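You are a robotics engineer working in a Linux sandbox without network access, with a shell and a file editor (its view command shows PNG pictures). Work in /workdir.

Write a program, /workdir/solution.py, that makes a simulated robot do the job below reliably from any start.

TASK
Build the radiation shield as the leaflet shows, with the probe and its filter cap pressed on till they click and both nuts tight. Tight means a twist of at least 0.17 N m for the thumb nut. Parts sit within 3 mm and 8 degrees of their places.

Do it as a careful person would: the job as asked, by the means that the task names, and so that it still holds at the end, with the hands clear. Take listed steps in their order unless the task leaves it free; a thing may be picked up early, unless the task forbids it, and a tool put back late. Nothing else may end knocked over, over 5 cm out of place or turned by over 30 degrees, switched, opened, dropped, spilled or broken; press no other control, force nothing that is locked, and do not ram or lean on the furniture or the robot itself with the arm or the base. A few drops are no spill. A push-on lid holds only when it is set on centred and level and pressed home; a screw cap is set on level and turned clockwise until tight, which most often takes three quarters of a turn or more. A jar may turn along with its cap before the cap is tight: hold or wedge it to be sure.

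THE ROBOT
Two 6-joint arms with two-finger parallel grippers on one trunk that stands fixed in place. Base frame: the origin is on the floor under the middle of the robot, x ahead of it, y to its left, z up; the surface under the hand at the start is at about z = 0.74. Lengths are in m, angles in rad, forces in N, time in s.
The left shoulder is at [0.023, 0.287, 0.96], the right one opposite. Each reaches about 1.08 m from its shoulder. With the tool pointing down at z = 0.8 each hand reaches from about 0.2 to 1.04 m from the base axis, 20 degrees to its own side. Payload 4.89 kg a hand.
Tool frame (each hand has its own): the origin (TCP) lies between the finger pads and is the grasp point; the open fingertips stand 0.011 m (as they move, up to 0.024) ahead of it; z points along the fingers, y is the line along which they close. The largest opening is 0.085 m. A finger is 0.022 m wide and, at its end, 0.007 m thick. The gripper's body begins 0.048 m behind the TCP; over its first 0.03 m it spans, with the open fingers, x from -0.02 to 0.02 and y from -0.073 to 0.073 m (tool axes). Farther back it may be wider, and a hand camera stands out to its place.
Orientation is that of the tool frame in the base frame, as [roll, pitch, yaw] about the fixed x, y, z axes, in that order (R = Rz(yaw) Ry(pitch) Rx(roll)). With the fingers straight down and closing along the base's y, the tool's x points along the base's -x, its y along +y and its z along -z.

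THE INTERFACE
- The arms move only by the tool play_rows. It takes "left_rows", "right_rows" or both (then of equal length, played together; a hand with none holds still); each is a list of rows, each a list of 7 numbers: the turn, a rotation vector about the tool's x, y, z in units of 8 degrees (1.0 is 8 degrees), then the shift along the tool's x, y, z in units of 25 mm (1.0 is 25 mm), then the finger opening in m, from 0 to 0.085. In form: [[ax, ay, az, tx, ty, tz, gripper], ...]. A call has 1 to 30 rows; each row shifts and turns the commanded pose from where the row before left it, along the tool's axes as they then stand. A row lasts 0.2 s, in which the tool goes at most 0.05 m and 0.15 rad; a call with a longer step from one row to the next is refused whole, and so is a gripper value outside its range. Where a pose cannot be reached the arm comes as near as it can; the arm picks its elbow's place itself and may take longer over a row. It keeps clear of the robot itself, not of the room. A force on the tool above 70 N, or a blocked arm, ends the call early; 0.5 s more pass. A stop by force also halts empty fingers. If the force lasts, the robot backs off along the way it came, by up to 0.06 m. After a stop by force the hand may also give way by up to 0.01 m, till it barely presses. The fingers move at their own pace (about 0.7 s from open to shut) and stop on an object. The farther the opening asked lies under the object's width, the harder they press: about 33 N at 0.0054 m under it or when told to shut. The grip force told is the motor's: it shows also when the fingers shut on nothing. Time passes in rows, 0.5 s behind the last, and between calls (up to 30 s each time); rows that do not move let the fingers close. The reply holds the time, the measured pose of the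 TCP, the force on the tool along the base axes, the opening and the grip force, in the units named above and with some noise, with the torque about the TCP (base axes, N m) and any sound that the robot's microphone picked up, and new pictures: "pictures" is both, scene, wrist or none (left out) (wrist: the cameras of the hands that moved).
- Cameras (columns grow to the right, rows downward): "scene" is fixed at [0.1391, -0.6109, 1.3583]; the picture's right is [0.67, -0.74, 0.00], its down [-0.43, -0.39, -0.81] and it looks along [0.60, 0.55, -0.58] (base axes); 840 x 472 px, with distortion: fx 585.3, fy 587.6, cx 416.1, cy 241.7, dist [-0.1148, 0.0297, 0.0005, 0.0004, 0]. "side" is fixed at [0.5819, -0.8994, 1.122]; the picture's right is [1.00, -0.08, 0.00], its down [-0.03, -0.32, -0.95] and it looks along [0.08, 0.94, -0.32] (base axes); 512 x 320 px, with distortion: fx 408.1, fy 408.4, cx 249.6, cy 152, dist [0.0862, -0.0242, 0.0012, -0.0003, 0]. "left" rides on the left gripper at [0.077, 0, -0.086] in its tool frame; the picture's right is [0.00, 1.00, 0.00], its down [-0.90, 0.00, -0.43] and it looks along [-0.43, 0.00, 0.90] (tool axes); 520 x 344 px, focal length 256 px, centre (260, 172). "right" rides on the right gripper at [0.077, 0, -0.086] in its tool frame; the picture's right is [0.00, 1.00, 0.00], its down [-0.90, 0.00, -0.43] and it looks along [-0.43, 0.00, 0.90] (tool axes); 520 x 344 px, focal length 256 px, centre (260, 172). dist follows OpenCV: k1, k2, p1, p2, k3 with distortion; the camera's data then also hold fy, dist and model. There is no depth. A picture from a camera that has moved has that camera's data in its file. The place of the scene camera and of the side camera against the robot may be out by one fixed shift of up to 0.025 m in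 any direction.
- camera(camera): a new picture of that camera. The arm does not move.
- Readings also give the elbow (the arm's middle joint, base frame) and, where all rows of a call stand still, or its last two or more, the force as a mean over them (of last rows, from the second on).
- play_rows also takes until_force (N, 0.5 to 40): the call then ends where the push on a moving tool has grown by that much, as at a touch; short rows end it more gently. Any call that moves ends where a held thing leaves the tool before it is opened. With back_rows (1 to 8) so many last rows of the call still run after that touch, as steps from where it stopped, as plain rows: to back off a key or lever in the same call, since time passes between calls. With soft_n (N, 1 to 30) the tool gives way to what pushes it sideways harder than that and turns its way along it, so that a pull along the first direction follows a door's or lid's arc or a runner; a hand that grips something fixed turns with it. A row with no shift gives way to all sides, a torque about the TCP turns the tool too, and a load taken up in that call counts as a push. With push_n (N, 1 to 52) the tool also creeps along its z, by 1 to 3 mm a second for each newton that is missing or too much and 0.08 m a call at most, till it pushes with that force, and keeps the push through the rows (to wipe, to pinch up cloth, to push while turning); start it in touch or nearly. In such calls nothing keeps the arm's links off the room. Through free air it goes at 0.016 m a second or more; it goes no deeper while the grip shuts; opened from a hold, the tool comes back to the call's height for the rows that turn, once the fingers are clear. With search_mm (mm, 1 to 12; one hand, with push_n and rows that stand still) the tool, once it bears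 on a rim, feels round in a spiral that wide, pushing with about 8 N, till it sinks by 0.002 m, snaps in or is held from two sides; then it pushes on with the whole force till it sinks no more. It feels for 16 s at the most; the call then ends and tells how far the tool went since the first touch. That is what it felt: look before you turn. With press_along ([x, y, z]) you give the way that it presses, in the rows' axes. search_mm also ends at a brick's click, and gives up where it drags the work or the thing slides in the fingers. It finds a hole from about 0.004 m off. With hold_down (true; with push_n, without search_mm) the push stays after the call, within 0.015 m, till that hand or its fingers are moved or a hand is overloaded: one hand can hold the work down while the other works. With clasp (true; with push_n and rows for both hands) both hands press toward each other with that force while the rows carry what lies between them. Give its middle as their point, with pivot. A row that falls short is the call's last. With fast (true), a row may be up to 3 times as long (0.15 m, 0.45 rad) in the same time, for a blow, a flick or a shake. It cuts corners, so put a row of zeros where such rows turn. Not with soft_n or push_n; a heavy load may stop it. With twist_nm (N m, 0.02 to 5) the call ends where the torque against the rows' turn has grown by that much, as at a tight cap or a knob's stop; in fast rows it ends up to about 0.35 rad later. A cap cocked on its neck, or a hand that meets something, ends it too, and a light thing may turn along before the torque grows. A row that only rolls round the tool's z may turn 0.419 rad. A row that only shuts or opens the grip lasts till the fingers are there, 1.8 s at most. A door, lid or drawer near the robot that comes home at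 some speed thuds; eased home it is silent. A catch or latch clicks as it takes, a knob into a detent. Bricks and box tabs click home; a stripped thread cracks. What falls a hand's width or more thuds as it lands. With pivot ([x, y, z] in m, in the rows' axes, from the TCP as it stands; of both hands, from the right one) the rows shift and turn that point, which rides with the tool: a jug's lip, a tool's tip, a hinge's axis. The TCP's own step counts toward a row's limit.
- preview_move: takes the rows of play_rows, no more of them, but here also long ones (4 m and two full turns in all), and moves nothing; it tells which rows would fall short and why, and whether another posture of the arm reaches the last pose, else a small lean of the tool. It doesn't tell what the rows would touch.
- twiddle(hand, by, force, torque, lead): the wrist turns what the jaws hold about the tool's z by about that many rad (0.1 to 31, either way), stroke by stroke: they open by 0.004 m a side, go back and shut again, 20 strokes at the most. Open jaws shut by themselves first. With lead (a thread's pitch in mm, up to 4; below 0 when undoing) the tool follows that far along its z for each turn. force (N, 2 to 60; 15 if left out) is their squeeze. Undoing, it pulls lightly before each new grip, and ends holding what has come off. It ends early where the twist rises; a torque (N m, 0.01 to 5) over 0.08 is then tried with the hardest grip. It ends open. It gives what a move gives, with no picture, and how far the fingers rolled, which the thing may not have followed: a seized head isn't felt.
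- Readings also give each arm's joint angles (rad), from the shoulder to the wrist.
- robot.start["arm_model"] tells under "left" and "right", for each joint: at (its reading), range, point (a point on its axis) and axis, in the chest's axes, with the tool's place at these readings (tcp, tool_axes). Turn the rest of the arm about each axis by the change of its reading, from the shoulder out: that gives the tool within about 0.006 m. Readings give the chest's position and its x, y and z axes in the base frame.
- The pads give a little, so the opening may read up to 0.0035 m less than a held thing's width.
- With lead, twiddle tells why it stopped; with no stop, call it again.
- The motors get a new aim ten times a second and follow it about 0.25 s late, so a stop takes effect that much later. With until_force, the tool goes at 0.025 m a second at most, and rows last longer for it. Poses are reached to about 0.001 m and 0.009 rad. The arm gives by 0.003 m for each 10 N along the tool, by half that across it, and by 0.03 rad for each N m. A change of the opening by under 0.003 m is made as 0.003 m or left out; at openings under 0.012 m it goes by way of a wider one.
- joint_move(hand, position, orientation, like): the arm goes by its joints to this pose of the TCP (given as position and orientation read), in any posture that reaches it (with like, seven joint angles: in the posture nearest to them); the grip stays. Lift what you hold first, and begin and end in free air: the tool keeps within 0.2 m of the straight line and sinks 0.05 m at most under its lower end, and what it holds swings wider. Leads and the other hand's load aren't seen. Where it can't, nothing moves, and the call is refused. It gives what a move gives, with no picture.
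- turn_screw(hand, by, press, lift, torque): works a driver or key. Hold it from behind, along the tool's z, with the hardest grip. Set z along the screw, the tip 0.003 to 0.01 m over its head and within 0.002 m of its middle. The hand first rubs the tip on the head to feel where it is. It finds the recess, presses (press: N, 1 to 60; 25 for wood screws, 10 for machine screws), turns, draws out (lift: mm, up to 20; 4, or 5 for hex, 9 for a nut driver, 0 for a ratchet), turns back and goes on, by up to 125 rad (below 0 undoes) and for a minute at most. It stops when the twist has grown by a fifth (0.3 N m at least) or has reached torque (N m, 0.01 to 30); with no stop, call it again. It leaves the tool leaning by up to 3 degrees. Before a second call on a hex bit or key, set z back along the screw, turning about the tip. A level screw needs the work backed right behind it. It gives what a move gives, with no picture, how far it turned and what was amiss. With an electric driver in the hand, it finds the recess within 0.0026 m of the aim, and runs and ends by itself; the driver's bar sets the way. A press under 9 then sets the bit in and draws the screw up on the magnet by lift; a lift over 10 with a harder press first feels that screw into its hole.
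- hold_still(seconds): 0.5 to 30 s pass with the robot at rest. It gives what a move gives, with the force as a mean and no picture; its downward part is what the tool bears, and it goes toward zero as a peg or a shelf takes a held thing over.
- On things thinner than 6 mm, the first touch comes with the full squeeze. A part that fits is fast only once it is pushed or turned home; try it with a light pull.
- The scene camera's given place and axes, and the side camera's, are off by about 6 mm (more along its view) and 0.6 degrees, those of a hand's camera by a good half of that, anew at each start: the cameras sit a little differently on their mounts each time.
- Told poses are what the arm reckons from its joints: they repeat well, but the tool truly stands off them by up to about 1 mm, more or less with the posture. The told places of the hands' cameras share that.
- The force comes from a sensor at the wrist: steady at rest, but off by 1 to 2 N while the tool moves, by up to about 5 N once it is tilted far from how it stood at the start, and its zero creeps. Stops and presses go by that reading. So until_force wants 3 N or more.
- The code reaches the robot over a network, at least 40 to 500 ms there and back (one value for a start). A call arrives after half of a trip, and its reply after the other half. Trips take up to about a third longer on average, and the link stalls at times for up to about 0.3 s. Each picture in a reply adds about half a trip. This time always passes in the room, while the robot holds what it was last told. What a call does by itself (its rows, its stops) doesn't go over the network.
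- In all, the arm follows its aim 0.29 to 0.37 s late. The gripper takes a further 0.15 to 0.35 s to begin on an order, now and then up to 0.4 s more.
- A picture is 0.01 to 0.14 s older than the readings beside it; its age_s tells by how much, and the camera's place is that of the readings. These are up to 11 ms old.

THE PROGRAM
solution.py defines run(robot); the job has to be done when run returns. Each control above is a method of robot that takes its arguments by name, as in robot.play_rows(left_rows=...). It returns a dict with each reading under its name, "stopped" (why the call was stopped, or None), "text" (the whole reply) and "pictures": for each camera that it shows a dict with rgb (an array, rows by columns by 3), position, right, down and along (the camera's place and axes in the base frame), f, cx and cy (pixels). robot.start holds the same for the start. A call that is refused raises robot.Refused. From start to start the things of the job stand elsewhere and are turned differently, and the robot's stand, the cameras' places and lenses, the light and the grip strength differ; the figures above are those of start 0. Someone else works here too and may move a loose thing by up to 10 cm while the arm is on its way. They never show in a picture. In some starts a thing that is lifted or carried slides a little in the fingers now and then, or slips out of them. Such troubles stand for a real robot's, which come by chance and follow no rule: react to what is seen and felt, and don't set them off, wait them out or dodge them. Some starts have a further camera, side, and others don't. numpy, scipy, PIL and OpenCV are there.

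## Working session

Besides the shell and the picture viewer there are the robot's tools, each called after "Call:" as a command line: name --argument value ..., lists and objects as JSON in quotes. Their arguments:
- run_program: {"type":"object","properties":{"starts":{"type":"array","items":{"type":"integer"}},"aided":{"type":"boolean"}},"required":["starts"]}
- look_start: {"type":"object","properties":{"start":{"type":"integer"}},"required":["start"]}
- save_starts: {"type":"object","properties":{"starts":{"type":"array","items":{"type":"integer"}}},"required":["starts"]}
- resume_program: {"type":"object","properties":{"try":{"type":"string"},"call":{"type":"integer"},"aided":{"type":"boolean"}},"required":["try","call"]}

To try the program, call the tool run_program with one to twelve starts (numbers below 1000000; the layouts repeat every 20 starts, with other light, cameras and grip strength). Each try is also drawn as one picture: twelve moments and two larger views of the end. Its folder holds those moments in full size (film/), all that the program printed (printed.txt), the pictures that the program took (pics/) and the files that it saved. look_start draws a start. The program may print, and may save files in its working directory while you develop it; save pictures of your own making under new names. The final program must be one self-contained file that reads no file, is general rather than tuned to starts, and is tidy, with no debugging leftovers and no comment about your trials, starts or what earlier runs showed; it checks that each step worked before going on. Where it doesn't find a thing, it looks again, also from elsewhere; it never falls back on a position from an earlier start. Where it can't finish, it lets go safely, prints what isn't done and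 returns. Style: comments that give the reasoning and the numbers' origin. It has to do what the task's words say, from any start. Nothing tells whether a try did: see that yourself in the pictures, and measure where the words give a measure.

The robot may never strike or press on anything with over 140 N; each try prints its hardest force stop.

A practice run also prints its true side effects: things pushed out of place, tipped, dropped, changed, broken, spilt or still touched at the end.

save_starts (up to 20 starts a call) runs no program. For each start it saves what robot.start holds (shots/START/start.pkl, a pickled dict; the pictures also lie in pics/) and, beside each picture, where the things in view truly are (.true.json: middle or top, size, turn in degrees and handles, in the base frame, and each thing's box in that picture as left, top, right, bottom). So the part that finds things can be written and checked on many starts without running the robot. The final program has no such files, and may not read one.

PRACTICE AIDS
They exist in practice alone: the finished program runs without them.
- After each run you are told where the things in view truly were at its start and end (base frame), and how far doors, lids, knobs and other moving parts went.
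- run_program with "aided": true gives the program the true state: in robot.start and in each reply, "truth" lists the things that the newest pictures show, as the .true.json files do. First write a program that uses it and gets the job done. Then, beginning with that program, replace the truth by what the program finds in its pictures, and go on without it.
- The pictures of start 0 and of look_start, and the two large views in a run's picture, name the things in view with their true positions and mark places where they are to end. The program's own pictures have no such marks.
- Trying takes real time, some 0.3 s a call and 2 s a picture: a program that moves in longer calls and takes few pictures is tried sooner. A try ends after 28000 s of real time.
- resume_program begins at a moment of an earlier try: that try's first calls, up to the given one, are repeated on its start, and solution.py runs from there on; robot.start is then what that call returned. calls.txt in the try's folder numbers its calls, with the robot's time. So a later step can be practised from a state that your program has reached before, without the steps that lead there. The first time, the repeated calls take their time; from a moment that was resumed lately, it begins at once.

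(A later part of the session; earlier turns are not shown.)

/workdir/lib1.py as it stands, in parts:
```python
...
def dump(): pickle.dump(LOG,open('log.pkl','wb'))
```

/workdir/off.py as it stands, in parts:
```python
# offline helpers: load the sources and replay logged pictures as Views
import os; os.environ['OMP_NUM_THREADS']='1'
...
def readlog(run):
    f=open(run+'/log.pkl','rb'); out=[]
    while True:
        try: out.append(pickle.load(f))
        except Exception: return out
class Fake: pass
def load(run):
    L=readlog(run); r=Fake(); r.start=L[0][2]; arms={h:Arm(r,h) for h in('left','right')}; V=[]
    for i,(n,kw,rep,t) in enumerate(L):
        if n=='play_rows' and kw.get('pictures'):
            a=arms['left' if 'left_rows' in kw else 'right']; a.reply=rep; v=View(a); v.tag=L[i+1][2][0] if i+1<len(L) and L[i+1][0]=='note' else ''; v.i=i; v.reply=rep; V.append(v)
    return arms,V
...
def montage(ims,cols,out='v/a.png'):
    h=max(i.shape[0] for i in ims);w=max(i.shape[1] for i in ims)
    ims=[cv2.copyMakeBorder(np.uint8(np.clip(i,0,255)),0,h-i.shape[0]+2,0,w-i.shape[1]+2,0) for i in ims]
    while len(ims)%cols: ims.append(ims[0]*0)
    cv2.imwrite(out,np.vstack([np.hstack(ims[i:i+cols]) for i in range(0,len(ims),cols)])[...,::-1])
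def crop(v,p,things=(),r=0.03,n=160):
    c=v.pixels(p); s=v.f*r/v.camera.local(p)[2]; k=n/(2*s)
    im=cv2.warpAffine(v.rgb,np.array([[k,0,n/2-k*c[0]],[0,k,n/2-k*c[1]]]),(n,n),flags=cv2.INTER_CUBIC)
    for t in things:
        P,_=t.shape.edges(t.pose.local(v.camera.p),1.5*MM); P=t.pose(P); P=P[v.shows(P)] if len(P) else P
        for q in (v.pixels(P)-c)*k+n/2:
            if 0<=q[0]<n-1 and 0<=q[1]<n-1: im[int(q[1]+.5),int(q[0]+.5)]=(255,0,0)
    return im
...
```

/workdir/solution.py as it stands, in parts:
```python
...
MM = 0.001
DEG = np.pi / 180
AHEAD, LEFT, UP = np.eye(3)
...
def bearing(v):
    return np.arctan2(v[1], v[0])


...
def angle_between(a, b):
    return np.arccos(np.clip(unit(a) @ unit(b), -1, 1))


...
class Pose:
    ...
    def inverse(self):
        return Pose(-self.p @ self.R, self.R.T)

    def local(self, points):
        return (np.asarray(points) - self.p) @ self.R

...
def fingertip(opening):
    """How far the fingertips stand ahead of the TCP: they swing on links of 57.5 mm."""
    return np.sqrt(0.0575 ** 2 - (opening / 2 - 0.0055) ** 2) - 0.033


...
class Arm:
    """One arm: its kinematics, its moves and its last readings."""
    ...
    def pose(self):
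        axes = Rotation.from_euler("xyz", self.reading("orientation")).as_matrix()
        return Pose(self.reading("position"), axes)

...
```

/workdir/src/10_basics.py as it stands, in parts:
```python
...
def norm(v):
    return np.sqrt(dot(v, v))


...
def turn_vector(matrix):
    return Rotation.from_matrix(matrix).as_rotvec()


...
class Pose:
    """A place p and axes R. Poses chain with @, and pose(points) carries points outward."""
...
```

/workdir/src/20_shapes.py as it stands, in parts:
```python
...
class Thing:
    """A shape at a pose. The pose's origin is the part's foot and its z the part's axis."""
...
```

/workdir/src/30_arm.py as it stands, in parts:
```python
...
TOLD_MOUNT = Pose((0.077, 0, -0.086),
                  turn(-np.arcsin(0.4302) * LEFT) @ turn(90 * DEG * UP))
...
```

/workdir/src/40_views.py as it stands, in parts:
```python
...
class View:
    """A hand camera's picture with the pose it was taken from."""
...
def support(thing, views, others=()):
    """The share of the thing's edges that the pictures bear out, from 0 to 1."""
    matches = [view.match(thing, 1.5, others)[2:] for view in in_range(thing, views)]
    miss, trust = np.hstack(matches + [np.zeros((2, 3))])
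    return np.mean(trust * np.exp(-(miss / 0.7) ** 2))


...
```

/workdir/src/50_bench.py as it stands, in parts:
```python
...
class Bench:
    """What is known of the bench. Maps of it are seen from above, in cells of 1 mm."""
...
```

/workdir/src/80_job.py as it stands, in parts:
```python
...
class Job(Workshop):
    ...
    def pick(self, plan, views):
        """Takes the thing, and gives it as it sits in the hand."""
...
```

```bash
cd /workdir && cat > dev/hooks.py <<'E'
import builtins as _bi
_out=open('dev.txt','w'); _R=[None]
def _now():
    return _R[0]._now if _R[0] else 0
def dev(*a): _bi.print('%4.0f'%_now(),*a,file=_out,flush=True)
def print(*a):
    dev(*a)
    if not str(a[0]).startswith('  '): _bi.print(*a)
def _plain(x):
    if isinstance(x,Pose): return ('Pose',x.p,x.R)
    if isinstance(x,Thing): return ('Thing',x.shape.name,x.pose.p,x.pose.R)
    if isinstance(x,Arm): return ('Arm',x.side)
    if isinstance(x,View): return ('View',x.index)
    if isinstance(x,Shape): return ('Shape',x.name)
    if isinstance(x,Seat): return {'poses':_plain(x.poses),'entry':x.entry,'slide':x.slide}
    if hasattr(x,'_asdict'): return {k:_plain(v) for k,v in x._asdict().items()}
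    if isinstance(x,(list,tuple)): return [_plain(v) for v in x]
    if isinstance(x,(int,float,str,np.ndarray,np.generic,type(None))): return x
    return str(type(x))
_vi=View.__init__
def _vinit(s,arm): _vi(s,arm); s.index=_R[0]._last
View.__init__=_vinit
def _desc(p):
    g=p.thing.pose.inverse()@p.pick; tool=p.goal@g; o,w,lo,hi=p.thing.shape.wall; c=p.pick.local(p.thing.pose((lo+hi)/2*UP))
    return '%s %s at %s lean %d t%d>%d az%d x%d d%.0f g%.0f dr%.0f'%(p.thing.shape.name,p.arm.side,(p.thing.middle/MM).round(0),angle_between(p.thing.pose.z,UP)/DEG+.5,np.arcsin(-p.pick.R[2,0])/DEG,np.arcsin(-tool.R[2,0])/DEG,bearing(-tool.R[:,0])/DEG,round(c[0]/MM),(fingertip(p.width)-c[2])/MM,(p.opening-p.width)/2/MM,p.drop/MM)
def _hook(cls,name):
    f=getattr(cls,name,None)
    if f is None: return
    def g(s,*a,**k):
        before=_plain(a); i0=_R[0]._n; r=None
        if name=='pick': dev('PICK',_desc(a[0]))
        try:
            r=f(s,*a,**k); return r
        finally:
            b=s.bench
            st=dict(name=name,i0=i0,before=before,after=_plain(a),result=_plain(r),things=_plain([b.base,b.built,b.loose]) if b else None,cal={x.side:(x.mount.p,x.mount.R,x.bias) for x in s.arms})
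            if name=='explore' and b:
                st['bench']=dict(corner=b.corner,mat=_plain(b.mat),mat_half=b.mat_half,fixed=b.fixed,open=b.open)
                dev('explored',[sum(t.shape is k for t in b.loose) for k in (SPACER,PLATE,ROOF,PROBE,CAP,NUT,RING)],(b.base.pose.p/MM).round(1),[(x.bias/MM).round(1) for x in s.arms])
            _R[0].note(name,st)
    setattr(cls,name,g)
for _n in ('explore','survey','inspect','pick','sight','insert','find_built','press','nudge','tighten','seen_at','settle'): _hook(Job,_n)
_lower=Arm.lower
def _lw(s,pose,*a,**k):
    r=_lower(s,pose,*a,**k)
    if s.reply['stopped']: dev('   stop %.1f over, at %s'%(r/MM,(s.pose.p/MM).round(1)),'' if 'touch' in s.reply['stopped'] else s.reply['stopped'][:60])
    return r
Arm.lower=_lw
_run=run
def run(robot):
    _R[0]=Logged(robot); t0=_time.time()
    try: _run(_R[0])
    except Exception: print(_tb.format_exc()[-700:])
    print('end sim %.0f real %.0f cpu %.0f'%(_now(),_time.time()-t0,_time.process_time()))
E
cat > dev/log.py <<'E'
import pickle as _pk, time as _time, traceback as _tb
np.set_printoptions(precision=4,suppress=True,linewidth=200)
class Logged:
    def __init__(s,robot):
        s._r=robot; s._f=open('log.pkl','wb'); s._t=_time.time(); _pk.dump(('start',{},robot.start,0),s._f); s._n=1; s._now=0; s._last=0
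    def __getattr__(s,n):
        a=getattr(s._r,n)
        if n in('start','Refused'): return a
        def f(**kw):
            r=a(**kw); _pk.dump((n,kw,r,_time.time()-s._t),s._f); s._f.flush(); s._last=s._n; s._n+=1; s._now=r.get('time',s._now)
            for l in r['text'].split('\n'):
                if 'heard' in l or 'out of reach' in l: dev('   #%d'%s._last,l[:110])
            return r
        return f
    def note(s,*a): _pk.dump(('note',{},a,_time.time()-s._t),s._f); s._f.flush(); s._n+=1
E
cat > build.sh <<'E'
# sh build.sh [dev files...]
python - "$@" <<'P'
import glob,sys
parts=[open(f).read().rstrip('\n') for f in sorted(glob.glob('/workdir/src/*.py'))+sys.argv[1:]]
s='\n\n\n'.join(parts)+'\n'; compile(s,'solution.py','exec'); open('/workdir/solution.py','w').write(s)
P
E
sh build.sh dev/log.py dev/hooks.py; wc -l solution.py
```

```text
1444 solution.py
```

Call:
run_program --starts '[9,4,10,14,3,2]' --aided true

```text
start 9: the program ran to its end; ended at 501 s after 144 calls; force stops 0; side effects: none; picture: runs/012_start9/film.png
truly, at the start (base frame, m): rod spacer middle [0.578, 0.011, 0.757], turned 12.0 degrees; rod spacer middle [0.535, 0.019, 0.757], turned -8.0 degrees; louvre plate middle [0.313, 0.311, 0.757], turned 94.0 degrees; rod spacer middle [0.341, -0.323, 0.757], turned 66.0 degrees; rod spacer middle [0.285, -0.19, 0.757], turned 8.0 degrees; louvre plate middle [0.295, 0.157, 0.757], turned 115.0 degrees; rod spacer middle [0.557, -0.277, 0.757], turned 142.0 degrees; rod spacer middle [0.293, -0.362, 0.757], turned 57.0 degrees; louvre plate middle [0.552, 0.29, 0.757], turned -70.0 degrees; rod spacer middle [0.44, -0.193, 0.757], turned -139.0 degrees; rod spacer middle [0.35, -0.198, 0.757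], turned 85.0 degrees; louvre plate middle [0.495, 0.135, 0.757], turned -90.0 degrees; rod spacer middle [0.299, -0.225, 0.757], turned -49.0 degrees; rod spacer middle [0.542, -0.322, 0.757], turned -153.0 degrees; shield roof middle [0.521, -0.143, 0.763], turned -179.0 degrees; air probe middle [0.405, -0.264, 0.758], turned 103.0 degrees
truly, at the end (base frame, m): rod spacer middle [0.578, 0.011, 0.757], turned 12.0 degrees; rod spacer middle [0.535, 0.019, 0.757], turned -8.0 degrees; louvre plate middle [0.313, 0.311, 0.757], turned 94.0 degrees; rod spacer middle [0.325, -0.312, 0.756], turned 76.0 degrees; rod spacer middle [0.285, -0.19, 0.757], turned 8.0 degrees; louvre plate middle [0.295, 0.157, 0.757], turned 115.0 degrees; rod spacer middle [0.557, -0.277, 0.757], turned 142.0 degrees; rod spacer middle [0.449, 0.022, 0.767], turned 139.0 degrees; louvre plate middle [0.552, 0.29, 0.757], turned -70.0 degrees; rod spacer middle [0.44, -0.193, 0.757], turned -139.0 degrees; rod spacer middle [0.45, -0.044, 0.767], turned 119.0 degrees; louvre plate middle [0.45, -0.01, 0.77], turned -90.0 degrees; rod spacer middle [0.299, -0.225, 0.757], turned -49.0 degrees; rod spacer middle [0.542, -0.322, 0.757], turned -153.0 degrees; shield roof middle [0.521, -0.143, 0.763], turned -179.0 degrees; air probe middle [0.45, -0.01, 0.787], turned 91.0 degrees
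With a spacer of storey 1: stopped in row 6 (right hand): the held thing left the tool; the commanded pose is now the measured one.
With a spacer of storey 2: a pose was out of reach.
With a spacer of storey 2: a pose was out of reach.
With a spacer of storey 2: a pose was out of reach.
With a spacer of storey 2: a pose was out of reach.
end sim 501 real 580 cpu 59

start 4: the program ran to its end; ended at 1375 s after 427 calls; force stops 0; side effects: shield spacer on the floor; picture: runs/012_start4/film.png
truly, at the start (base frame, m): rod spacer middle [0.39, -0.243, 0.746], turned -79.0 degrees; rod spacer middle [0.471, -0.176, 0.757], turned -67.0 degrees; louvre plate middle [0.497, 0.218, 0.757], turned 22.0 degrees; rod spacer middle [0.446, -0.465, 0.757], turned -10.0 degrees; rod spacer middle [0.621, -0.375, 0.757], turned -38.0 degrees; louvre plate middle [0.451, -0.041, 0.757], turned 162.0 degrees; rod spacer middle [0.568, -0.344, 0.757], turned -111.0 degrees; rod spacer middle [0.726, -0.364, 0.757], turned -66.0 degrees; louvre plate middle [0.645, 0.18, 0.757], turned -90.0 degrees; rod spacer middle [0.728, -0.302, 0.757], turned 175.0 degrees; rod spacer middle [0.483, -0.281, 0.757], turned -165.0 degrees; louvre plate middle [0.634, 0.045, 0.757], turned 77.0 degrees; rod spacer middle [0.433, -0.515, 0.747], turned 32.0 degrees; rod spacer middle [0.535, -0.518, 0.747], turned -2.0 degrees; shield roof middle [0.645, -0.27, 0.763], turned -90.0 degrees; air probe middle [0.442, -0.358, 0.758], turned 150.0 degrees
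truly, at the end (base frame, m): rod spacer middle [0.6, -0.143, 0.8], turned -111.0 degrees; rod spacer middle [0.6, -0.143, 0.767], turned -53.0 degrees; louvre plate middle [0.6, -0.11, 0.803], turned -91.0 degrees; louvre plate middle [0.6, -0.11, 0.82], turned 90.0 degrees; rod spacer middle [0.6, -0.077, 0.817], turned -79.0 degrees; louvre plate middle [0.601, -0.11, 0.77], turned -90.0 degrees; rod spacer middle [0.599, -0.144, 0.817], turned -163.0 degrees; rod spacer middle [0.6, -0.144, 0.834], turned -165.0 degrees; louvre plate middle [0.6, -0.111, 0.787], turned 90.0 degrees; shield roof middle [0.645, -0.27, 0.763], turned -90.0 degrees; air probe middle [0.6, -0.11, 0.786], turned 90.0 degrees; filter cap middle [0.6, -0.11, 0.81], turned 98.0 degrees; thumb nut middle [0.494, -0.334, 0.76], turned 153.0 degrees; thumb nut middle [0.676, -0.523, 0.75], turned 14.0 degrees; shield base middle [0.6, -0.11, 0.805], turned -90.0 degrees; radiation shield kit board middle [0.57, -0.11, 0.751], turned -90.0 degrees
With a spacer of storey 4: stopped in row 7 (right hand): the held thing left the tool; the commanded pose is now the measured one.
With a spacer of storey 5: the spacer did not go on.
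With a spacer of storey 5: no spacer was found.
With a spacer of storey 5: no spacer was found.
With a spacer of storey 5: the spacer was not where it had been.
With a spacer of storey 5: no spacer was found.
With a spacer of storey 5: the spacer was not where it had been.
end sim 1375 real 2067 cpu 123

start 10: the program ran to its end; ended at 1104 s after 490 calls; force stops 0; side effects: none; picture: runs/012_start10/film.png
truly, at the start (base frame, m): rod spacer middle [0.769, -0.166, 0.757], turned -144.0 degrees; rod spacer middle [0.673, -0.158, 0.757], turned 126.0 degrees; louvre plate middle [0.688, 0.337, 0.757], turned 89.0 degrees; rod spacer middle [0.628, -0.354, 0.757], turned 176.0 degrees; rod spacer middle [0.766, -0.26, 0.757], turned -25.0 degrees; louvre plate middle [0.651, 0.072, 0.757], turned -168.0 degrees; rod spacer middle [0.885, -0.275, 0.757], turned 55.0 degrees; rod spacer middle [0.717, -0.314, 0.757], turned 5.0 degrees; louvre plate middle [0.917, 0.284, 0.757], turned 105.0 degrees; rod spacer middle [0.667, -0.193, 0.757], turned 107.0 degrees; rod spacer middle [0.655, -0.413, 0.747], turned -159.0 degrees; louvre plate middle [0.845, 0.135, 0.757], turned -90.0 degrees; rod spacer middle [0.625, -0.295, 0.757], turned -67.0 degrees; rod spacer middle [0.923, -0.308, 0.757], turned -163.0 degrees; shield roof middle [0.885, -0.146, 0.763], turned 5.0 degrees; air probe middle [0.732, -0.241, 0.758], turned 78.0 degrees
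truly, at the end (base frame, m): rod spacer middle [0.8, -0.042, 0.767], turned -115.0 degrees; rod spacer middle [0.673, -0.158, 0.757], turned 126.0 degrees; louvre plate middle [0.829, -0.01, 0.836], turned 91.0 degrees; rod spacer middle [0.895, -0.005, 0.756], turned -102.0 degrees; rod spacer middle [0.766, -0.26, 0.757], turned -25.0 degrees; louvre plate middle [0.904, -0.084, 0.767], turned 172.0 degrees; rod spacer middle [0.76, -0.087, 0.756], turned 175.0 degrees; rod spacer middle [0.717, -0.314, 0.757], turned 5.0 degrees; louvre plate middle [0.853, 0.0, 0.798], turned 84.0 degrees; rod spacer middle [0.667, -0.193, 0.757], turned 107.0 degrees; rod spacer middle [0.8, 0.024, 0.767], turned -64.0 degrees; louvre plate middle [0.799, -0.009, 0.77], turned -90.0 degrees; rod spacer middle [0.8, -0.043, 0.784], turned -2.0 degrees; rod spacer middle [0.799, 0.023, 0.784], turned -109.0 degrees; shield roof middle [0.885, -0.147, 0.763], turned 5.0 degrees; air probe middle [0.8, -0.01, 0.787], turned 164.0 degrees
With a spacer of storey 1: the spacer did not go on.
With a spacer of storey 1: the spacer did not go on.
With louvre plate 2: the louvre plate did not go on.
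With louvre plate 2: the louvre plate did not go on.
With louvre plate 2: a pose was out of reach.
With louvre plate 2: no louvre plate was found.
end sim 1104 real 2312 cpu 81

start 14: the program ran to its end; ended at 512 s after 172 calls; force stops 0; side effects: shield filter on the floor; picture: runs/012_start14/film.png
truly, at the start (base frame, m): rod spacer middle [0.493, -0.304, 0.746], turned 90.0 degrees; rod spacer middle [0.821, 0.114, 0.757], turned 36.0 degrees; louvre plate middle [0.569, 0.313, 0.757], turned -179.0 degrees; rod spacer middle [0.57, -0.291, 0.757], turned 166.0 degrees; rod spacer middle [0.566, -0.227, 0.757], turned 118.0 degrees; louvre plate middle [0.553, 0.105, 0.757], turned -109.0 degrees; rod spacer middle [0.546, -0.418, 0.747], turned 83.0 degrees; rod spacer middle [0.524, -0.265, 0.757], turned 14.0 degrees; louvre plate middle [0.767, 0.236, 0.757], turned -126.0 degrees; rod spacer middle [0.538, -0.175, 0.757], turned 114.0 degrees; rod spacer middle [0.65, -0.2, 0.757], turned -15.0 degrees; louvre plate middle [0.545, -0.048, 0.757], turned -179.0 degrees; rod spacer middle [0.654, -0.245, 0.757], turned -39.0 degrees; rod spacer middle [0.594, -0.41, 0.747], turned 134.0 degrees; shield roof middle [0.745, -0.17, 0.763], turned -90.0 degrees; air probe middle [0.531, -0.208, 0.758], turned 10.0 degrees
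truly, at the end (base frame, m): rod spacer middle [0.493, -0.304, 0.746], turned 90.0 degrees; rod spacer middle [0.821, 0.114, 0.757], turned 36.0 degrees; louvre plate middle [0.569, 0.313, 0.757], turned -179.0 degrees; rod spacer middle [0.57, -0.291, 0.757], turned 166.0 degrees; rod spacer middle [0.566, -0.227, 0.757], turned 118.0 degrees; louvre plate middle [0.553, 0.105, 0.757], turned -109.0 degrees; rod spacer middle [0.546, -0.418, 0.747], turned 83.0 degrees; rod spacer middle [0.524, -0.265, 0.757], turned 14.0 degrees; louvre plate middle [0.767, 0.236, 0.757], turned -126.0 degrees; rod spacer middle [0.538, -0.175, 0.757], turned 114.0 degrees; rod spacer middle [0.65, -0.2, 0.757], turned -15.0 degrees; louvre plate middle [0.545, -0.048, 0.757], turned -179.0 degrees; rod spacer middle [0.654, -0.245, 0.757], turned -39.0 degrees; rod spacer middle [0.594, -0.41, 0.747], turned 134.0 degrees; shield roof middle [0.745, -0.17, 0.763], turned -90.0 degrees; air probe middle [0.7, -0.01, 0.786], turned -90.0 degrees
With the filter cap: the filter cap did not go on.
With the filter cap: no filter cap was found.
With the filter cap: no filter cap was found.
With the filter cap: no filter cap was found.
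end sim 512 real 648 cpu 80

start 3: the program ran to its end; ended at 300 s after 78 calls; force stops 0; side effects: none; picture: runs/012_start3/film.png
truly, at the start (base frame, m): rod spacer middle [0.364, -0.339, 0.757], turned 118.0 degrees; rod spacer middle [0.386, -0.162, 0.757], turned 124.0 degrees; louvre plate middle [0.414, 0.36, 0.756], turned 125.0 degrees; rod spacer middle [0.37, -0.266, 0.757], turned -169.0 degrees; rod spacer middle [0.366, -0.38, 0.747], turned -11.0 degrees; louvre plate middle [0.38, 0.085, 0.757], turned 132.0 degrees; rod spacer middle [0.51, -0.294, 0.757], turned -46.0 degrees; rod spacer middle [0.45, -0.232, 0.757], turned 57.0 degrees; louvre plate middle [0.644, 0.29, 0.757], turned -35.0 degrees; rod spacer middle [0.391, -0.238, 0.757], turned -84.0 degrees; rod spacer middle [0.52, -0.238, 0.757], turned 162.0 degrees; louvre plate middle [0.595, 0.135, 0.757], turned -90.0 degrees; rod spacer middle [0.377, -0.408, 0.747], turned 17.0 degrees; rod spacer middle [0.561, -0.409, 0.747], turned -43.0 degrees; shield roof middle [0.611, -0.15, 0.763], turned 101.0 degrees; air probe middle [0.583, -0.256, 0.758], turned 37.0 degrees
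truly, at the end (base frame, m): rod spacer middle [0.364, -0.339, 0.757], turned 118.0 degrees; rod spacer middle [0.386, -0.162, 0.757], turned 124.0 degrees; louvre plate middle [0.414, 0.36, 0.756], turned 125.0 degrees; rod spacer middle [0.37, -0.266, 0.757], turned -169.0 degrees; rod spacer middle [0.366, -0.38, 0.747], turned -11.0 degrees; louvre plate middle [0.38, 0.085, 0.757], turned 132.0 degrees; rod spacer middle [0.51, -0.294, 0.757], turned -46.0 degrees; rod spacer middle [0.45, -0.232, 0.757], turned 57.0 degrees; louvre plate middle [0.644, 0.29, 0.757], turned -35.0 degrees; rod spacer middle [0.391, -0.238, 0.757], turned -84.0 degrees; rod spacer middle [0.52, -0.238, 0.757], turned 162.0 degrees; louvre plate middle [0.595, 0.135, 0.757], turned -90.0 degrees; rod spacer middle [0.377, -0.408, 0.747], turned 17.0 degrees; rod spacer middle [0.561, -0.409, 0.747], turned -43.0 degrees; shield roof middle [0.611, -0.15, 0.763], turned 101.0 degrees; air probe middle [0.55, -0.01, 0.786], turned 166.0 degrees
With the filter cap: the filter cap has moved.
With the filter cap: the filter cap has moved.
With the filter cap: the filter cap has moved.
With the filter cap: the filter cap has moved.
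end sim 300 real 365 cpu 55

start 2: the program ran to its end; ended at 470 s after 112 calls; force stops 0; side effects: none; picture: runs/012_start2/film.png
truly, at the start (base frame, m): rod spacer middle [0.718, -0.001, 0.757], turned -135.0 degrees; rod spacer middle [0.442, -0.093, 0.757], turned -17.0 degrees; louvre plate middle [0.488, 0.261, 0.757], turned 14.0 degrees; rod spacer middle [0.426, -0.453, 0.747], turned 99.0 degrees; rod spacer middle [0.556, -0.236, 0.757], turned -90.0 degrees; louvre plate middle [0.476, 0.101, 0.757], turned 2.0 degrees; rod spacer middle [0.566, -0.341, 0.757], turned 41.0 degrees; rod spacer middle [0.443, -0.353, 0.757], turned -76.0 degrees; louvre plate middle [0.645, 0.23, 0.757], turned -90.0 degrees; rod spacer middle [0.422, -0.384, 0.757], turned 7.0 degrees; rod spacer middle [0.495, -0.321, 0.757], turned 149.0 degrees; louvre plate middle [0.645, 0.085, 0.757], turned -90.0 degrees; rod spacer middle [0.444, -0.314, 0.757], turned 75.0 degrees; rod spacer middle [0.671, -0.414, 0.757], turned -106.0 degrees; shield roof middle [0.645, -0.22, 0.763], turned -90.0 degrees; air probe middle [0.556, -0.31, 0.758], turned -25.0 degrees
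truly, at the end (base frame, m): rod spacer middle [0.718, -0.001, 0.757], turned -135.0 degrees; rod spacer middle [0.442, -0.093, 0.757], turned -17.0 degrees; louvre plate middle [0.488, 0.261, 0.757], turned 14.0 degrees; rod spacer middle [0.426, -0.453, 0.747], turned 99.0 degrees; rod spacer middle [0.556, -0.236, 0.757], turned -90.0 degrees; louvre plate middle [0.476, 0.101, 0.757], turned 2.0 degrees; rod spacer middle [0.566, -0.341, 0.757], turned 41.0 degrees; rod spacer middle [0.443, -0.353, 0.757], turned -76.0 degrees; louvre plate middle [0.645, 0.23, 0.757], turned -90.0 degrees; rod spacer middle [0.422, -0.384, 0.757], turned 7.0 degrees; rod spacer middle [0.495, -0.321, 0.757], turned 149.0 degrees; louvre plate middle [0.645, 0.085, 0.757], turned -90.0 degrees; rod spacer middle [0.444, -0.314, 0.757], turned 75.0 degrees; rod spacer middle [0.671, -0.414, 0.757], turned -106.0 degrees; shield roof middle [0.645, -0.22, 0.763], turned -90.0 degrees; air probe middle [0.556, -0.31, 0.758], turned -25.0 degrees
With the probe: the probe was not where it had been.
With the probe: the probe was not where it had been.
With the probe: the probe was not where it had been.
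With the probe: the probe was not where it had been.
end sim 470 real 474 cpu 86
```

```bash
cd /workdir; for s in 4 10 14; do echo == $s; cut -c1-100 runs/012_start$s/dev.txt | sed 's/stopped in row.*//; s/  */ /g' | awk '/ stop /{n++; if(n>3) next} !/ stop /{if(n>3) print "  ..",n; n=0} {print}' | head -75; done
```

```text
== 4
 103 explored [10, 4, 1, 1, 1, 2, 1] [ 600.7 -109.6 759.9] [array([0.3, 0.1, 0. ]), array([-0.3, -0
 141 PICK probe right at [ 442. -358. 758.] lean 90 t14>-74 az89 x-3 d2 g5 dr0
 163 stop 1.8 over, at [600.3 -88.7 806.6] 
 165 stop 5.8 over, at [600.1 -88.4 806.4] 
 174 built probe [-0.5 -0.5 0. ] 1.8 0.57
 182 stop 12.3 over, at [ 601.2 -109.7 833.2] 
 186 #55 heard: snap
 195 built probe [-0.4 0.3 -0.2] 1.1 0.56
 204 PICK filter cap right at [ 723. -430. 757.] lean 90 t15>-74 az89 x0 d3 g5 dr5
 225 stop 3.2 over, at [599.7 -87.4 827.3] 
 230 stop 4.0 over, at [603.6 -86.5 828.1] 
 235 stop 4.2 over, at [601.7 -84.9 828.3] 
  .. 5
 258 built filter cap [0.4 0.4 1. ] 0.7 0.76
 267 stop 4.5 over, at [ 600.3 -110.1 845.3] 
 273 #97 heard: snap
 284 built filter cap [0.7 0.6 0.2] 1.4 0.77
 290 PICK spacer right at [ 472. -176. 756.] lean 0 t0>0 az44 x0 d4 g5 dr30
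 322 built spacer [ 0.4 0.1 -0.2] 0.9 0.76
 329 PICK spacer right at [ 447. -465. 756.] lean 0 t0>0 az44 x0 d4 g5 dr30
 352 stop 38.8 over, at [600. -77.1 857.8] 
 359 built spacer [ 0.4 -0.3 -0.9] 1.0 0.83
 372 PICK louvre plate left at [645. 181. 757.] lean 0 t0>0 az-90 x0 d4 g5 dr56
 392 stop 16.9 over, at [ 565.4 -109.8 860.7] 
 400 built louvre plate [-1.2 -0.5 1.3] 0.0 0.87
 413 PICK spacer right at [ 727. -364. 756.] lean 0 t0>0 az44 x0 d4 g5 dr15
 436 stop 19.6 over, at [ 600.2 -143.8 840. ] 
 443 built spacer [ 0.2 -0.8 -0.7] 0.2 0.58
 451 PICK spacer right at [ 536. -518. 746.] lean 0 t0>0 az44 x0 d4 g5 dr15
 486 built spacer [ 0.2 -0.8 -0.5] 0.4 0.57
 500 PICK louvre plate left at [635. 46. 757.] lean 0 t0>0 az-90 x0 d4 g5 dr39
 530 built louvre plate [-0.9 -1.1 1.6] 0.1 0.78
 543 PICK spacer right at [ 390. -243. 746.] lean 90 t-15>75 az14 x-3 d2 g5 dr31
 565 stop 36.8 over, at [ 576.4 -148.6 870. ] 
 572 stop 25.7 over, at [ 578.1 -149.5 858.9] 
 580 built spacer [ 0.2 -0.1 -0.6] 0.1 0.6
 587 PICK spacer right at [ 434. -515. 746.] lean 0 t0>0 az44 x0 d4 g5 dr0
 621 built spacer [ 0.2 -0.3 -0.3] 0.2 0.53
 633 PICK louvre plate left at [497. 218. 757.] lean 0 t0>0 az-90 x0 d4 g5 dr23
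 663 built louvre plate [-1.4 -0.5 1.3] 0.0 0.79
 676 PICK spacer right at [ 484. -281. 756.] lean 0 t0>0 az14 x0 d4 g5 dr3
 690 With a spacer of storey 4: 
 698 PICK spacer right at [ 729. -302. 756.] lean 0 t0>0 az14 x0 d4 g5 dr3
 716 stop 42.7 over, at [ 599.3 -143.4 884.7] 
 731 built spacer [ 0.2 -0.5 -0.4] 0.2 0.59
 738 PICK spacer right at [ 569. -344. 756.] lean 0 t0>0 az29 x0 d4 g5 dr3
 767 built spacer [0.6 0.3 0.4] 1.1 0.53
 773 PICK louvre plate right at [451. -40. 757.] lean 1 t0>0 az-90 x0 d4 g5 dr8
 804 built louvre plate [-0.5 -0.2 2. ] 0.2 0.79
 812 PICK spacer right at [ 622. -375. 757.] lean 0 t0>0 az14 x6 d5 g4 dr0
 832 stop 29.1 over, at [ 605.3 -141.2 884.3] 
 836 stop 29.4 over, at [ 606.9 -141.1 884.6] 
 841 stop 30.5 over, at [ 607.5 -139.2 885.7] 
  .. 19
 915 With a spacer of storey 5: the spacer did not go on.
 962 #411 heard: thud, thud
 990 With a spacer of storey 5: no spacer was found.
1005 PICK spacer right at [ 527. -229. 756.] lean 0 t0>0 az14 x0 d4 g5 dr0
1023 stop 29.0 over, at [ 599.4 -143.2 884.7] 
1028 stop 15.6 over, at [ 600.9 -143.4 871.3] 
1035 built spacer [ 0.6 -0.7 0.8] 1.5 0.56
1109 With a spacer of storey 5: no spacer was found.
1201 With a spacer of storey 5: the spacer was not where it had been.
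1282 With a spacer of storey 5: no spacer was found.
1375 With a spacer of storey 5: the spacer was not where it had been.
1375 end sim 1375 real 2067 cpu 123
== 10
 107 explored [10, 4, 1, 1, 1, 2, 1] [800.3 -10.2 760.4] [array([-0.1, 0.1, 0. ]), array([ 0.1, -0
 146 PICK probe right at [ 732. -241. 758.] lean 90 t24>-65 az164 x6 d4 g5 dr0
 180 built probe [ 1. 2. -2.5] 2.0 0.61
 186 stop 22.2 over, at [800.7 -9.8 843.6] 
 190 #55 heard: snap
 202 built probe [1. 1. 0.1] 1.9 0.45
 211 PICK filter cap right at [ 697. -424. 747.] lean 86 t14>-71 az164 x0 d2 g5 dr5
 236 stop 6.1 over, at [779.3 -4.4 828.8] 
 241 stop 5.5 over, at [781.6 -5.4 828.2] 
 256 built filter cap [0.8 1.5 2.3] 1.7 0.55
 264 stop 4.1 over, at [799.9 -10.2 845.4] 
 268 #89 heard: snap
 279 built filter cap [0.8 1.5 1.4] 1.6 0.53
 286 PICK spacer right at [ 885. -275. 757.] lean 0 t0>0 az44 x0 d5 g5 dr33
 305 stop 64.3 over, at [799.5 -44.2 885.8] 
 309 stop 63.5 over, at [800.9 -43.1 885. ] 
 314 stop 63.5 over, at [799.9 -42.8 885. ] 
  .. 19
 389 With a spacer of storey 1: the spacer did not go on.
 393 #164 heard: thud
 396 PICK spacer right at [ 769. -166. 757.] lean 0 t0>0 az44 x0 d5 g5 dr33
 414 stop 64.2 over, at [798.1 -44. 886.3] 
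 419 stop 64.1 over, at [801.4 -43.8 886.2] 
 424 stop 62.8 over, at [800.9 -42.2 884.9] 
  .. 9
 469 built spacer [ 0.5 1.1 -0.1] 1.3 0.52
 477 PICK spacer right at [ 628. -354. 757.] lean 0 t0>0 az44 x0 d5 g5 dr33
 496 stop 64.3 over, at [799.7 21.9 885.2] 
 500 stop 64.2 over, at [801.8 21.6 885.1] 
 505 stop 62.3 over, at [800.3 24. 883.2] 
  .. 19
 580 With a spacer of storey 1: the spacer did not go on.
 585 #277 heard: thud
 588 PICK spacer right at [ 655. -413. 747.] lean 0 t0>0 az44 x0 d5 g5 dr33
 607 stop 64.1 over, at [799. 21.8 886.1] 
 612 stop 63.1 over, at [801.8 23.4 885.1] 
 620 stop 27.3 over, at [800.3 24.3 849.3] 
 627 built spacer [ 0.5 1.6 -0. ] 1.7 0.56
 641 PICK louvre plate left at [845. 135. 758.] lean 1 t0>0 az-90 x0 d4 g5 dr58
 660 stop 14.5 over, at [764.6 -10.3 861.2] 
 667 built louvre plate [-0.1 -0.6 1.4] 2.2 0.07
 681 PICK spacer right at [ 626. -295. 757.] lean 0 t0>0 az44 x0 d5 g5 dr15
 699 stop 63.8 over, at [798.5 -44.8 885.9] 
 704 stop 63.6 over, at [800.7 -44.9 885.7] 
 709 stop 62.4 over, at [800.2 -41.9 884.5] 
  .. 9
 746 built spacer [-0. -0.2 -0.7] 0.4 0.13
 753 PICK spacer right at [ 924. -308. 757.] lean 0 t0>0 az44 x0 d5 g5 dr15
 773 stop 65.2 over, at [799.6 22.4 885.4] 
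 777 stop 65.1 over, at [802.1 22.1 885.3] 
 782 stop 59.1 over, at [800.2 24.1 879.3] 
 790 built spacer [ 0.1 -0.1 1.2] 0.4 0.13
 804 PICK louvre plate left at [917. 284. 757.] lean 0 t0>0 az-90 x0 d4 g5 dr41
 823 stop 31.2 over, at [765. -10. 877.7] 
 827 stop 31.6 over, at [766.8 -10.9 878.1] 
 831 stop 31.2 over, at [765.9 -7.8 877.7] 
  .. 19
 898 With louvre plate 2: the louvre plate did not go on.
 905 PICK louvre plate left at [651. 72. 757.] lean 1 t0>0 az-90 x0 d4 g5 dr41
 925 stop 33.5 over, at [836.8 -9.8 879.6] 
 929 stop 32.5 over, at [837.7 -9.8 878.6] 
 933 stop 31.7 over, at [837.7 -7.9 877.8] 
  .. 19
 999 With louvre plate 2: the louvre plate did not go on.
1007 PICK louvre plate left at [688. 337. 757.] lean 0 t0>0 az89 x0 d4 g5 dr41
1029 With louvre plate 2: a pose was out of reach.
1104 With louvre plate 2: no louvre plate was found.
1104 end sim 1104 real 2312 cpu 81
== 14
 94 explored [10, 4, 1, 1, 1, 2, 1] [700. -9.8 759.8] [array([ 0., -0., 0.]), array([-0., 0., 
 131 PICK probe right at [ 531. -208. 758.] lean 90 t25>-64 az-89 x0 d2 g5 dr0
 161 built probe [-0.5 -0.1 -4.1] 1.5 0.68
 170 stop 8.4 over, at [700.6 -9.6 829.2] 
 174 #55 heard: snap
 184 built probe [ 0. -0.3 0.5] 1.0 0.68
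 192 PICK filter cap right at [ 651. -359. 758.] lean 90 t24>-65 az165 x0 d1 g5 dr2
 211 stop 5.2 over, at [678.3 -4.2 831.2] 
 215 stop 5.4 over, at [680.6 -3.6 831.4] 
 219 stop 5.8 over, at [678.9 -2. 831.8] 
  .. 19
 281 With the filter cap: the filter cap did not go on.
 330 #141 heard: thud, thud, thud, thud
 355 With the filter cap: no filter cap was found.
 434 With the filter cap: no filter cap was found.
 512 With the filter cap: no filter cap was found.
 512 end sim 512 real 648 cpu 80
```

```bash
cd /workdir && cat > rl.py <<'E'
exec(open('off.py').read())
SH={k.name:k for k in (SPACER,PLATE,ROOF,PROBE,CAP,NUT,RING,BASE)}
TN={SPACER:'rod spacer',PLATE:'louvre plate',ROOF:'shield roof',PROBE:'air probe',CAP:'filter cap',NUT:'thumb nut',BASE:'shield base'}
class Run:
    def __init__(s,name):
        s.dir=glob.glob('runs/'+name.replace('_','_start'))[0]; s.name=name; s.L=readlog(s.dir); r=Fake(); r.start=s.L[0][2]; s.job=Job(r); s.arms={a.side:a for a in s.job.arms}
        s.notes=[dict(e[2][1],i=i) for i,e in enumerate(s.L) if e[0]=='note']
        ex=[n for n in s.notes if n['name']=='explore'][0]
        for k,(p,R,b) in ex['cal'].items(): s.arms[k].mount=Pose(p,R); s.arms[k].bias=b
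        if 'bench' in ex:
            b=ex['bench']; B=s.job.bench=Bench(b['corner']+np.array([*Bench.CELLS,0])*MM/2); B.mat=s.obj(b['mat']); B.mat_half=b['mat_half']; B.fixed=b['fixed']; B.open=b['open']; s.state(ex)
    def state(s,n):
        B=s.job.bench; B.base,B.built,B.loose=s.obj(n['things']); return B
    def view(s,i):
        n,kw,rep,_=s.L[i]; a=s.arms['left' if 'left_rows' in kw else 'right']; a.reply=rep; a.aim=a.pose; v=View(a); v.index=i; v.reply=rep; return v
    def views(s,n): return [s.view(i) for i in range(n['i0'],n['i']) if s.L[i][1].get('pictures')]
    def obj(s,x):
        if isinstance(x,tuple):
            return {'Pose':lambda:Pose(x[1],x[2]),'Thing':lambda:Thing(SH[x[1]],Pose(x[2],x[3])),'Arm':lambda:s.arms[x[1]],'View':lambda:s.view(x[1]),'Shape':lambda:SH[x[1]]}[x[0]]()
        if isinstance(x,list): return [s.obj(v) for v in x]
        if isinstance(x,dict): f=Fake(); f.__dict__={k:s.obj(v) for k,v in x.items()}; return f
        return x
    def of(s,name): return [n for n in s.notes if n['name']==name]
    def time(s,n): return [e[2]['time'] for e in s.L[:n['i']] if e[0]!='note' and 'time' in e[2]][-1]
def true_near(rep,shape,p):
    T=rep.get('truth') or []; T=T['things'] if isinstance(T,dict) else T
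    c=[t for t in T if t['name']==TN[shape] and norm(t['centre']-p)<.025]
    return min(c,key=lambda t:norm(t['centre']-p)) if c else None
def label(im,t): im=im.copy(); cv2.putText(im,t,(2,11),0,0.4,(255,255,0),1); return im
E
cat > dbg2.py <<'E'
exec(open('rl.py').read()); np.set_printoptions(precision=1)
ims=[]
for name in sys.argv[1:]:
    r=Run(name); print(name,[(a.mount.p-TOLD_MOUNT.p)/MM for a in r.job.arms])
    for n in r.of('sight')[:7]:
        h0,v=r.obj(n['before']); h1,_=r.obj(n['after']); a,b=[Thing(h.shape,v.tool@h.pose) for h in(h0,h1)]; t=true_near(v.reply,a.shape,a.middle)
        print(' ',int(r.time(n)),a.shape.name,'nominal-true',(a.middle-t['centre'])/MM if t else None,'fit-nominal',(b.middle-a.middle)/MM,turn_vector(b.pose.R@a.pose.R.T)/DEG,'sup %.2f %.2f'%(support(a,[v]),support(b,[v])),'w %.1f'%(v.width/MM))
        ims.append(label(crop(v,a.middle,[b,r.job.bench.base],0.012+a.shape.bulk*1.3,220),name+' %d'%r.time(n)))
print(t); montage(ims,7)
E
python dbg2.py 012_10 012_4 012_14
```

```text
012_10 [array([ 0.7, -4.8,  0.6]), array([-0.5, -1.3,  1.7])]
  164 probe nominal-true [-0.2 -0.1  0.4] fit-nominal [ 2.7 -0.6 -4.2] [ 0.8  2.4 -0. ] sup 0.36 0.54 w 16.0
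  233 filter cap nominal-true None fit-nominal [ 0.2  0.3 -0.9] [ 0.2  0.4 -0. ] sup 0.37 0.71 w 16.0
  301 spacer nominal-true [-0.   0.  -0.7] fit-nominal [ 2.   1.6 -2.5] [ 0.8 -0.7  0. ] sup 0.25 0.61 w 13.6
  410 spacer nominal-true [-0.4  0.3 -0.8] fit-nominal [ 2.   1.5 -2.4] [ 0.6 -0.5  0. ] sup 0.23 0.61 w 14.0
  491 spacer nominal-true [ 0.6  0.4 -1.6] fit-nominal [ 1.6  1.  -1.1] [ 0.4 -0.4  0. ] sup 0.13 0.57 w 13.2
  603 spacer nominal-true [-0.2 -0.2 -0.4] fit-nominal [ 1.8  1.1 -2.4] [ 0.3 -0.2  0. ] sup 0.29 0.59 w 13.6
  655 louvre plate nominal-true [-0.4  0.4  1.1] fit-nominal [ 0.  0. -0.] [ 0.  0. -0.] sup 0.00 0.00 w 37.7
012_4 [array([ 0.2, -1. , -3.5]), array([-1.2, -3.8, -2.6])]
  158 probe nominal-true [0.1 0.8 0.8] fit-nominal [-0.2  0.4  1.3] [2.3 0.3 0. ] sup 0.34 0.46 w 15.9
  221 filter cap nominal-true None fit-nominal [-0.1 -3.  -2.8] [-2.6 -0.   0. ] sup 0.42 0.69 w 15.9
  304 spacer nominal-true [-0.   0.3 -1. ] fit-nominal [ 0.8  0.6 -1.2] [ 0.2 -0.2 -0. ] sup 0.58 0.62 w 13.5
  345 spacer nominal-true [ 0.6  0.2 -1.5] fit-nominal [ 1.1  0.9 -1.1] [ 0.6 -0.3  0. ] sup 0.29 0.57 w 14.1
  387 louvre plate nominal-true [ 0.2 -0.1 -0.3] fit-nominal [-0. -0.  0.] [-0.  0.  0.] sup 0.00 0.00 w 38.1
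  428 spacer nominal-true [ 0.3 -0.  -0.6] fit-nominal [ 1.2  1.1 -1.7] [ 0.7 -0.5 -0. ] sup 0.43 0.69 w 14.1
  468 spacer nominal-true [ 0.2  0.6 -0.8] fit-nominal [ 0.6  0.4 -1. ] [0.2 0.  0. ] sup 0.54 0.62 w 14.1
012_14 [array([ 4.1, -4. , -1.7]), array([ 1. , -0.3, -3.2])]
  148 probe nominal-true [-0.1 -0.3  0.5] fit-nominal [-0.   0.1  0.4] [1.  0.3 0. ] sup 0.35 0.42 w 16.0
  208 filter cap nominal-true None fit-nominal [ 1.5 -0.4 -3.1] [-0.1 -0.5  0. ] sup 0.44 0.77 w 16.0
None
```

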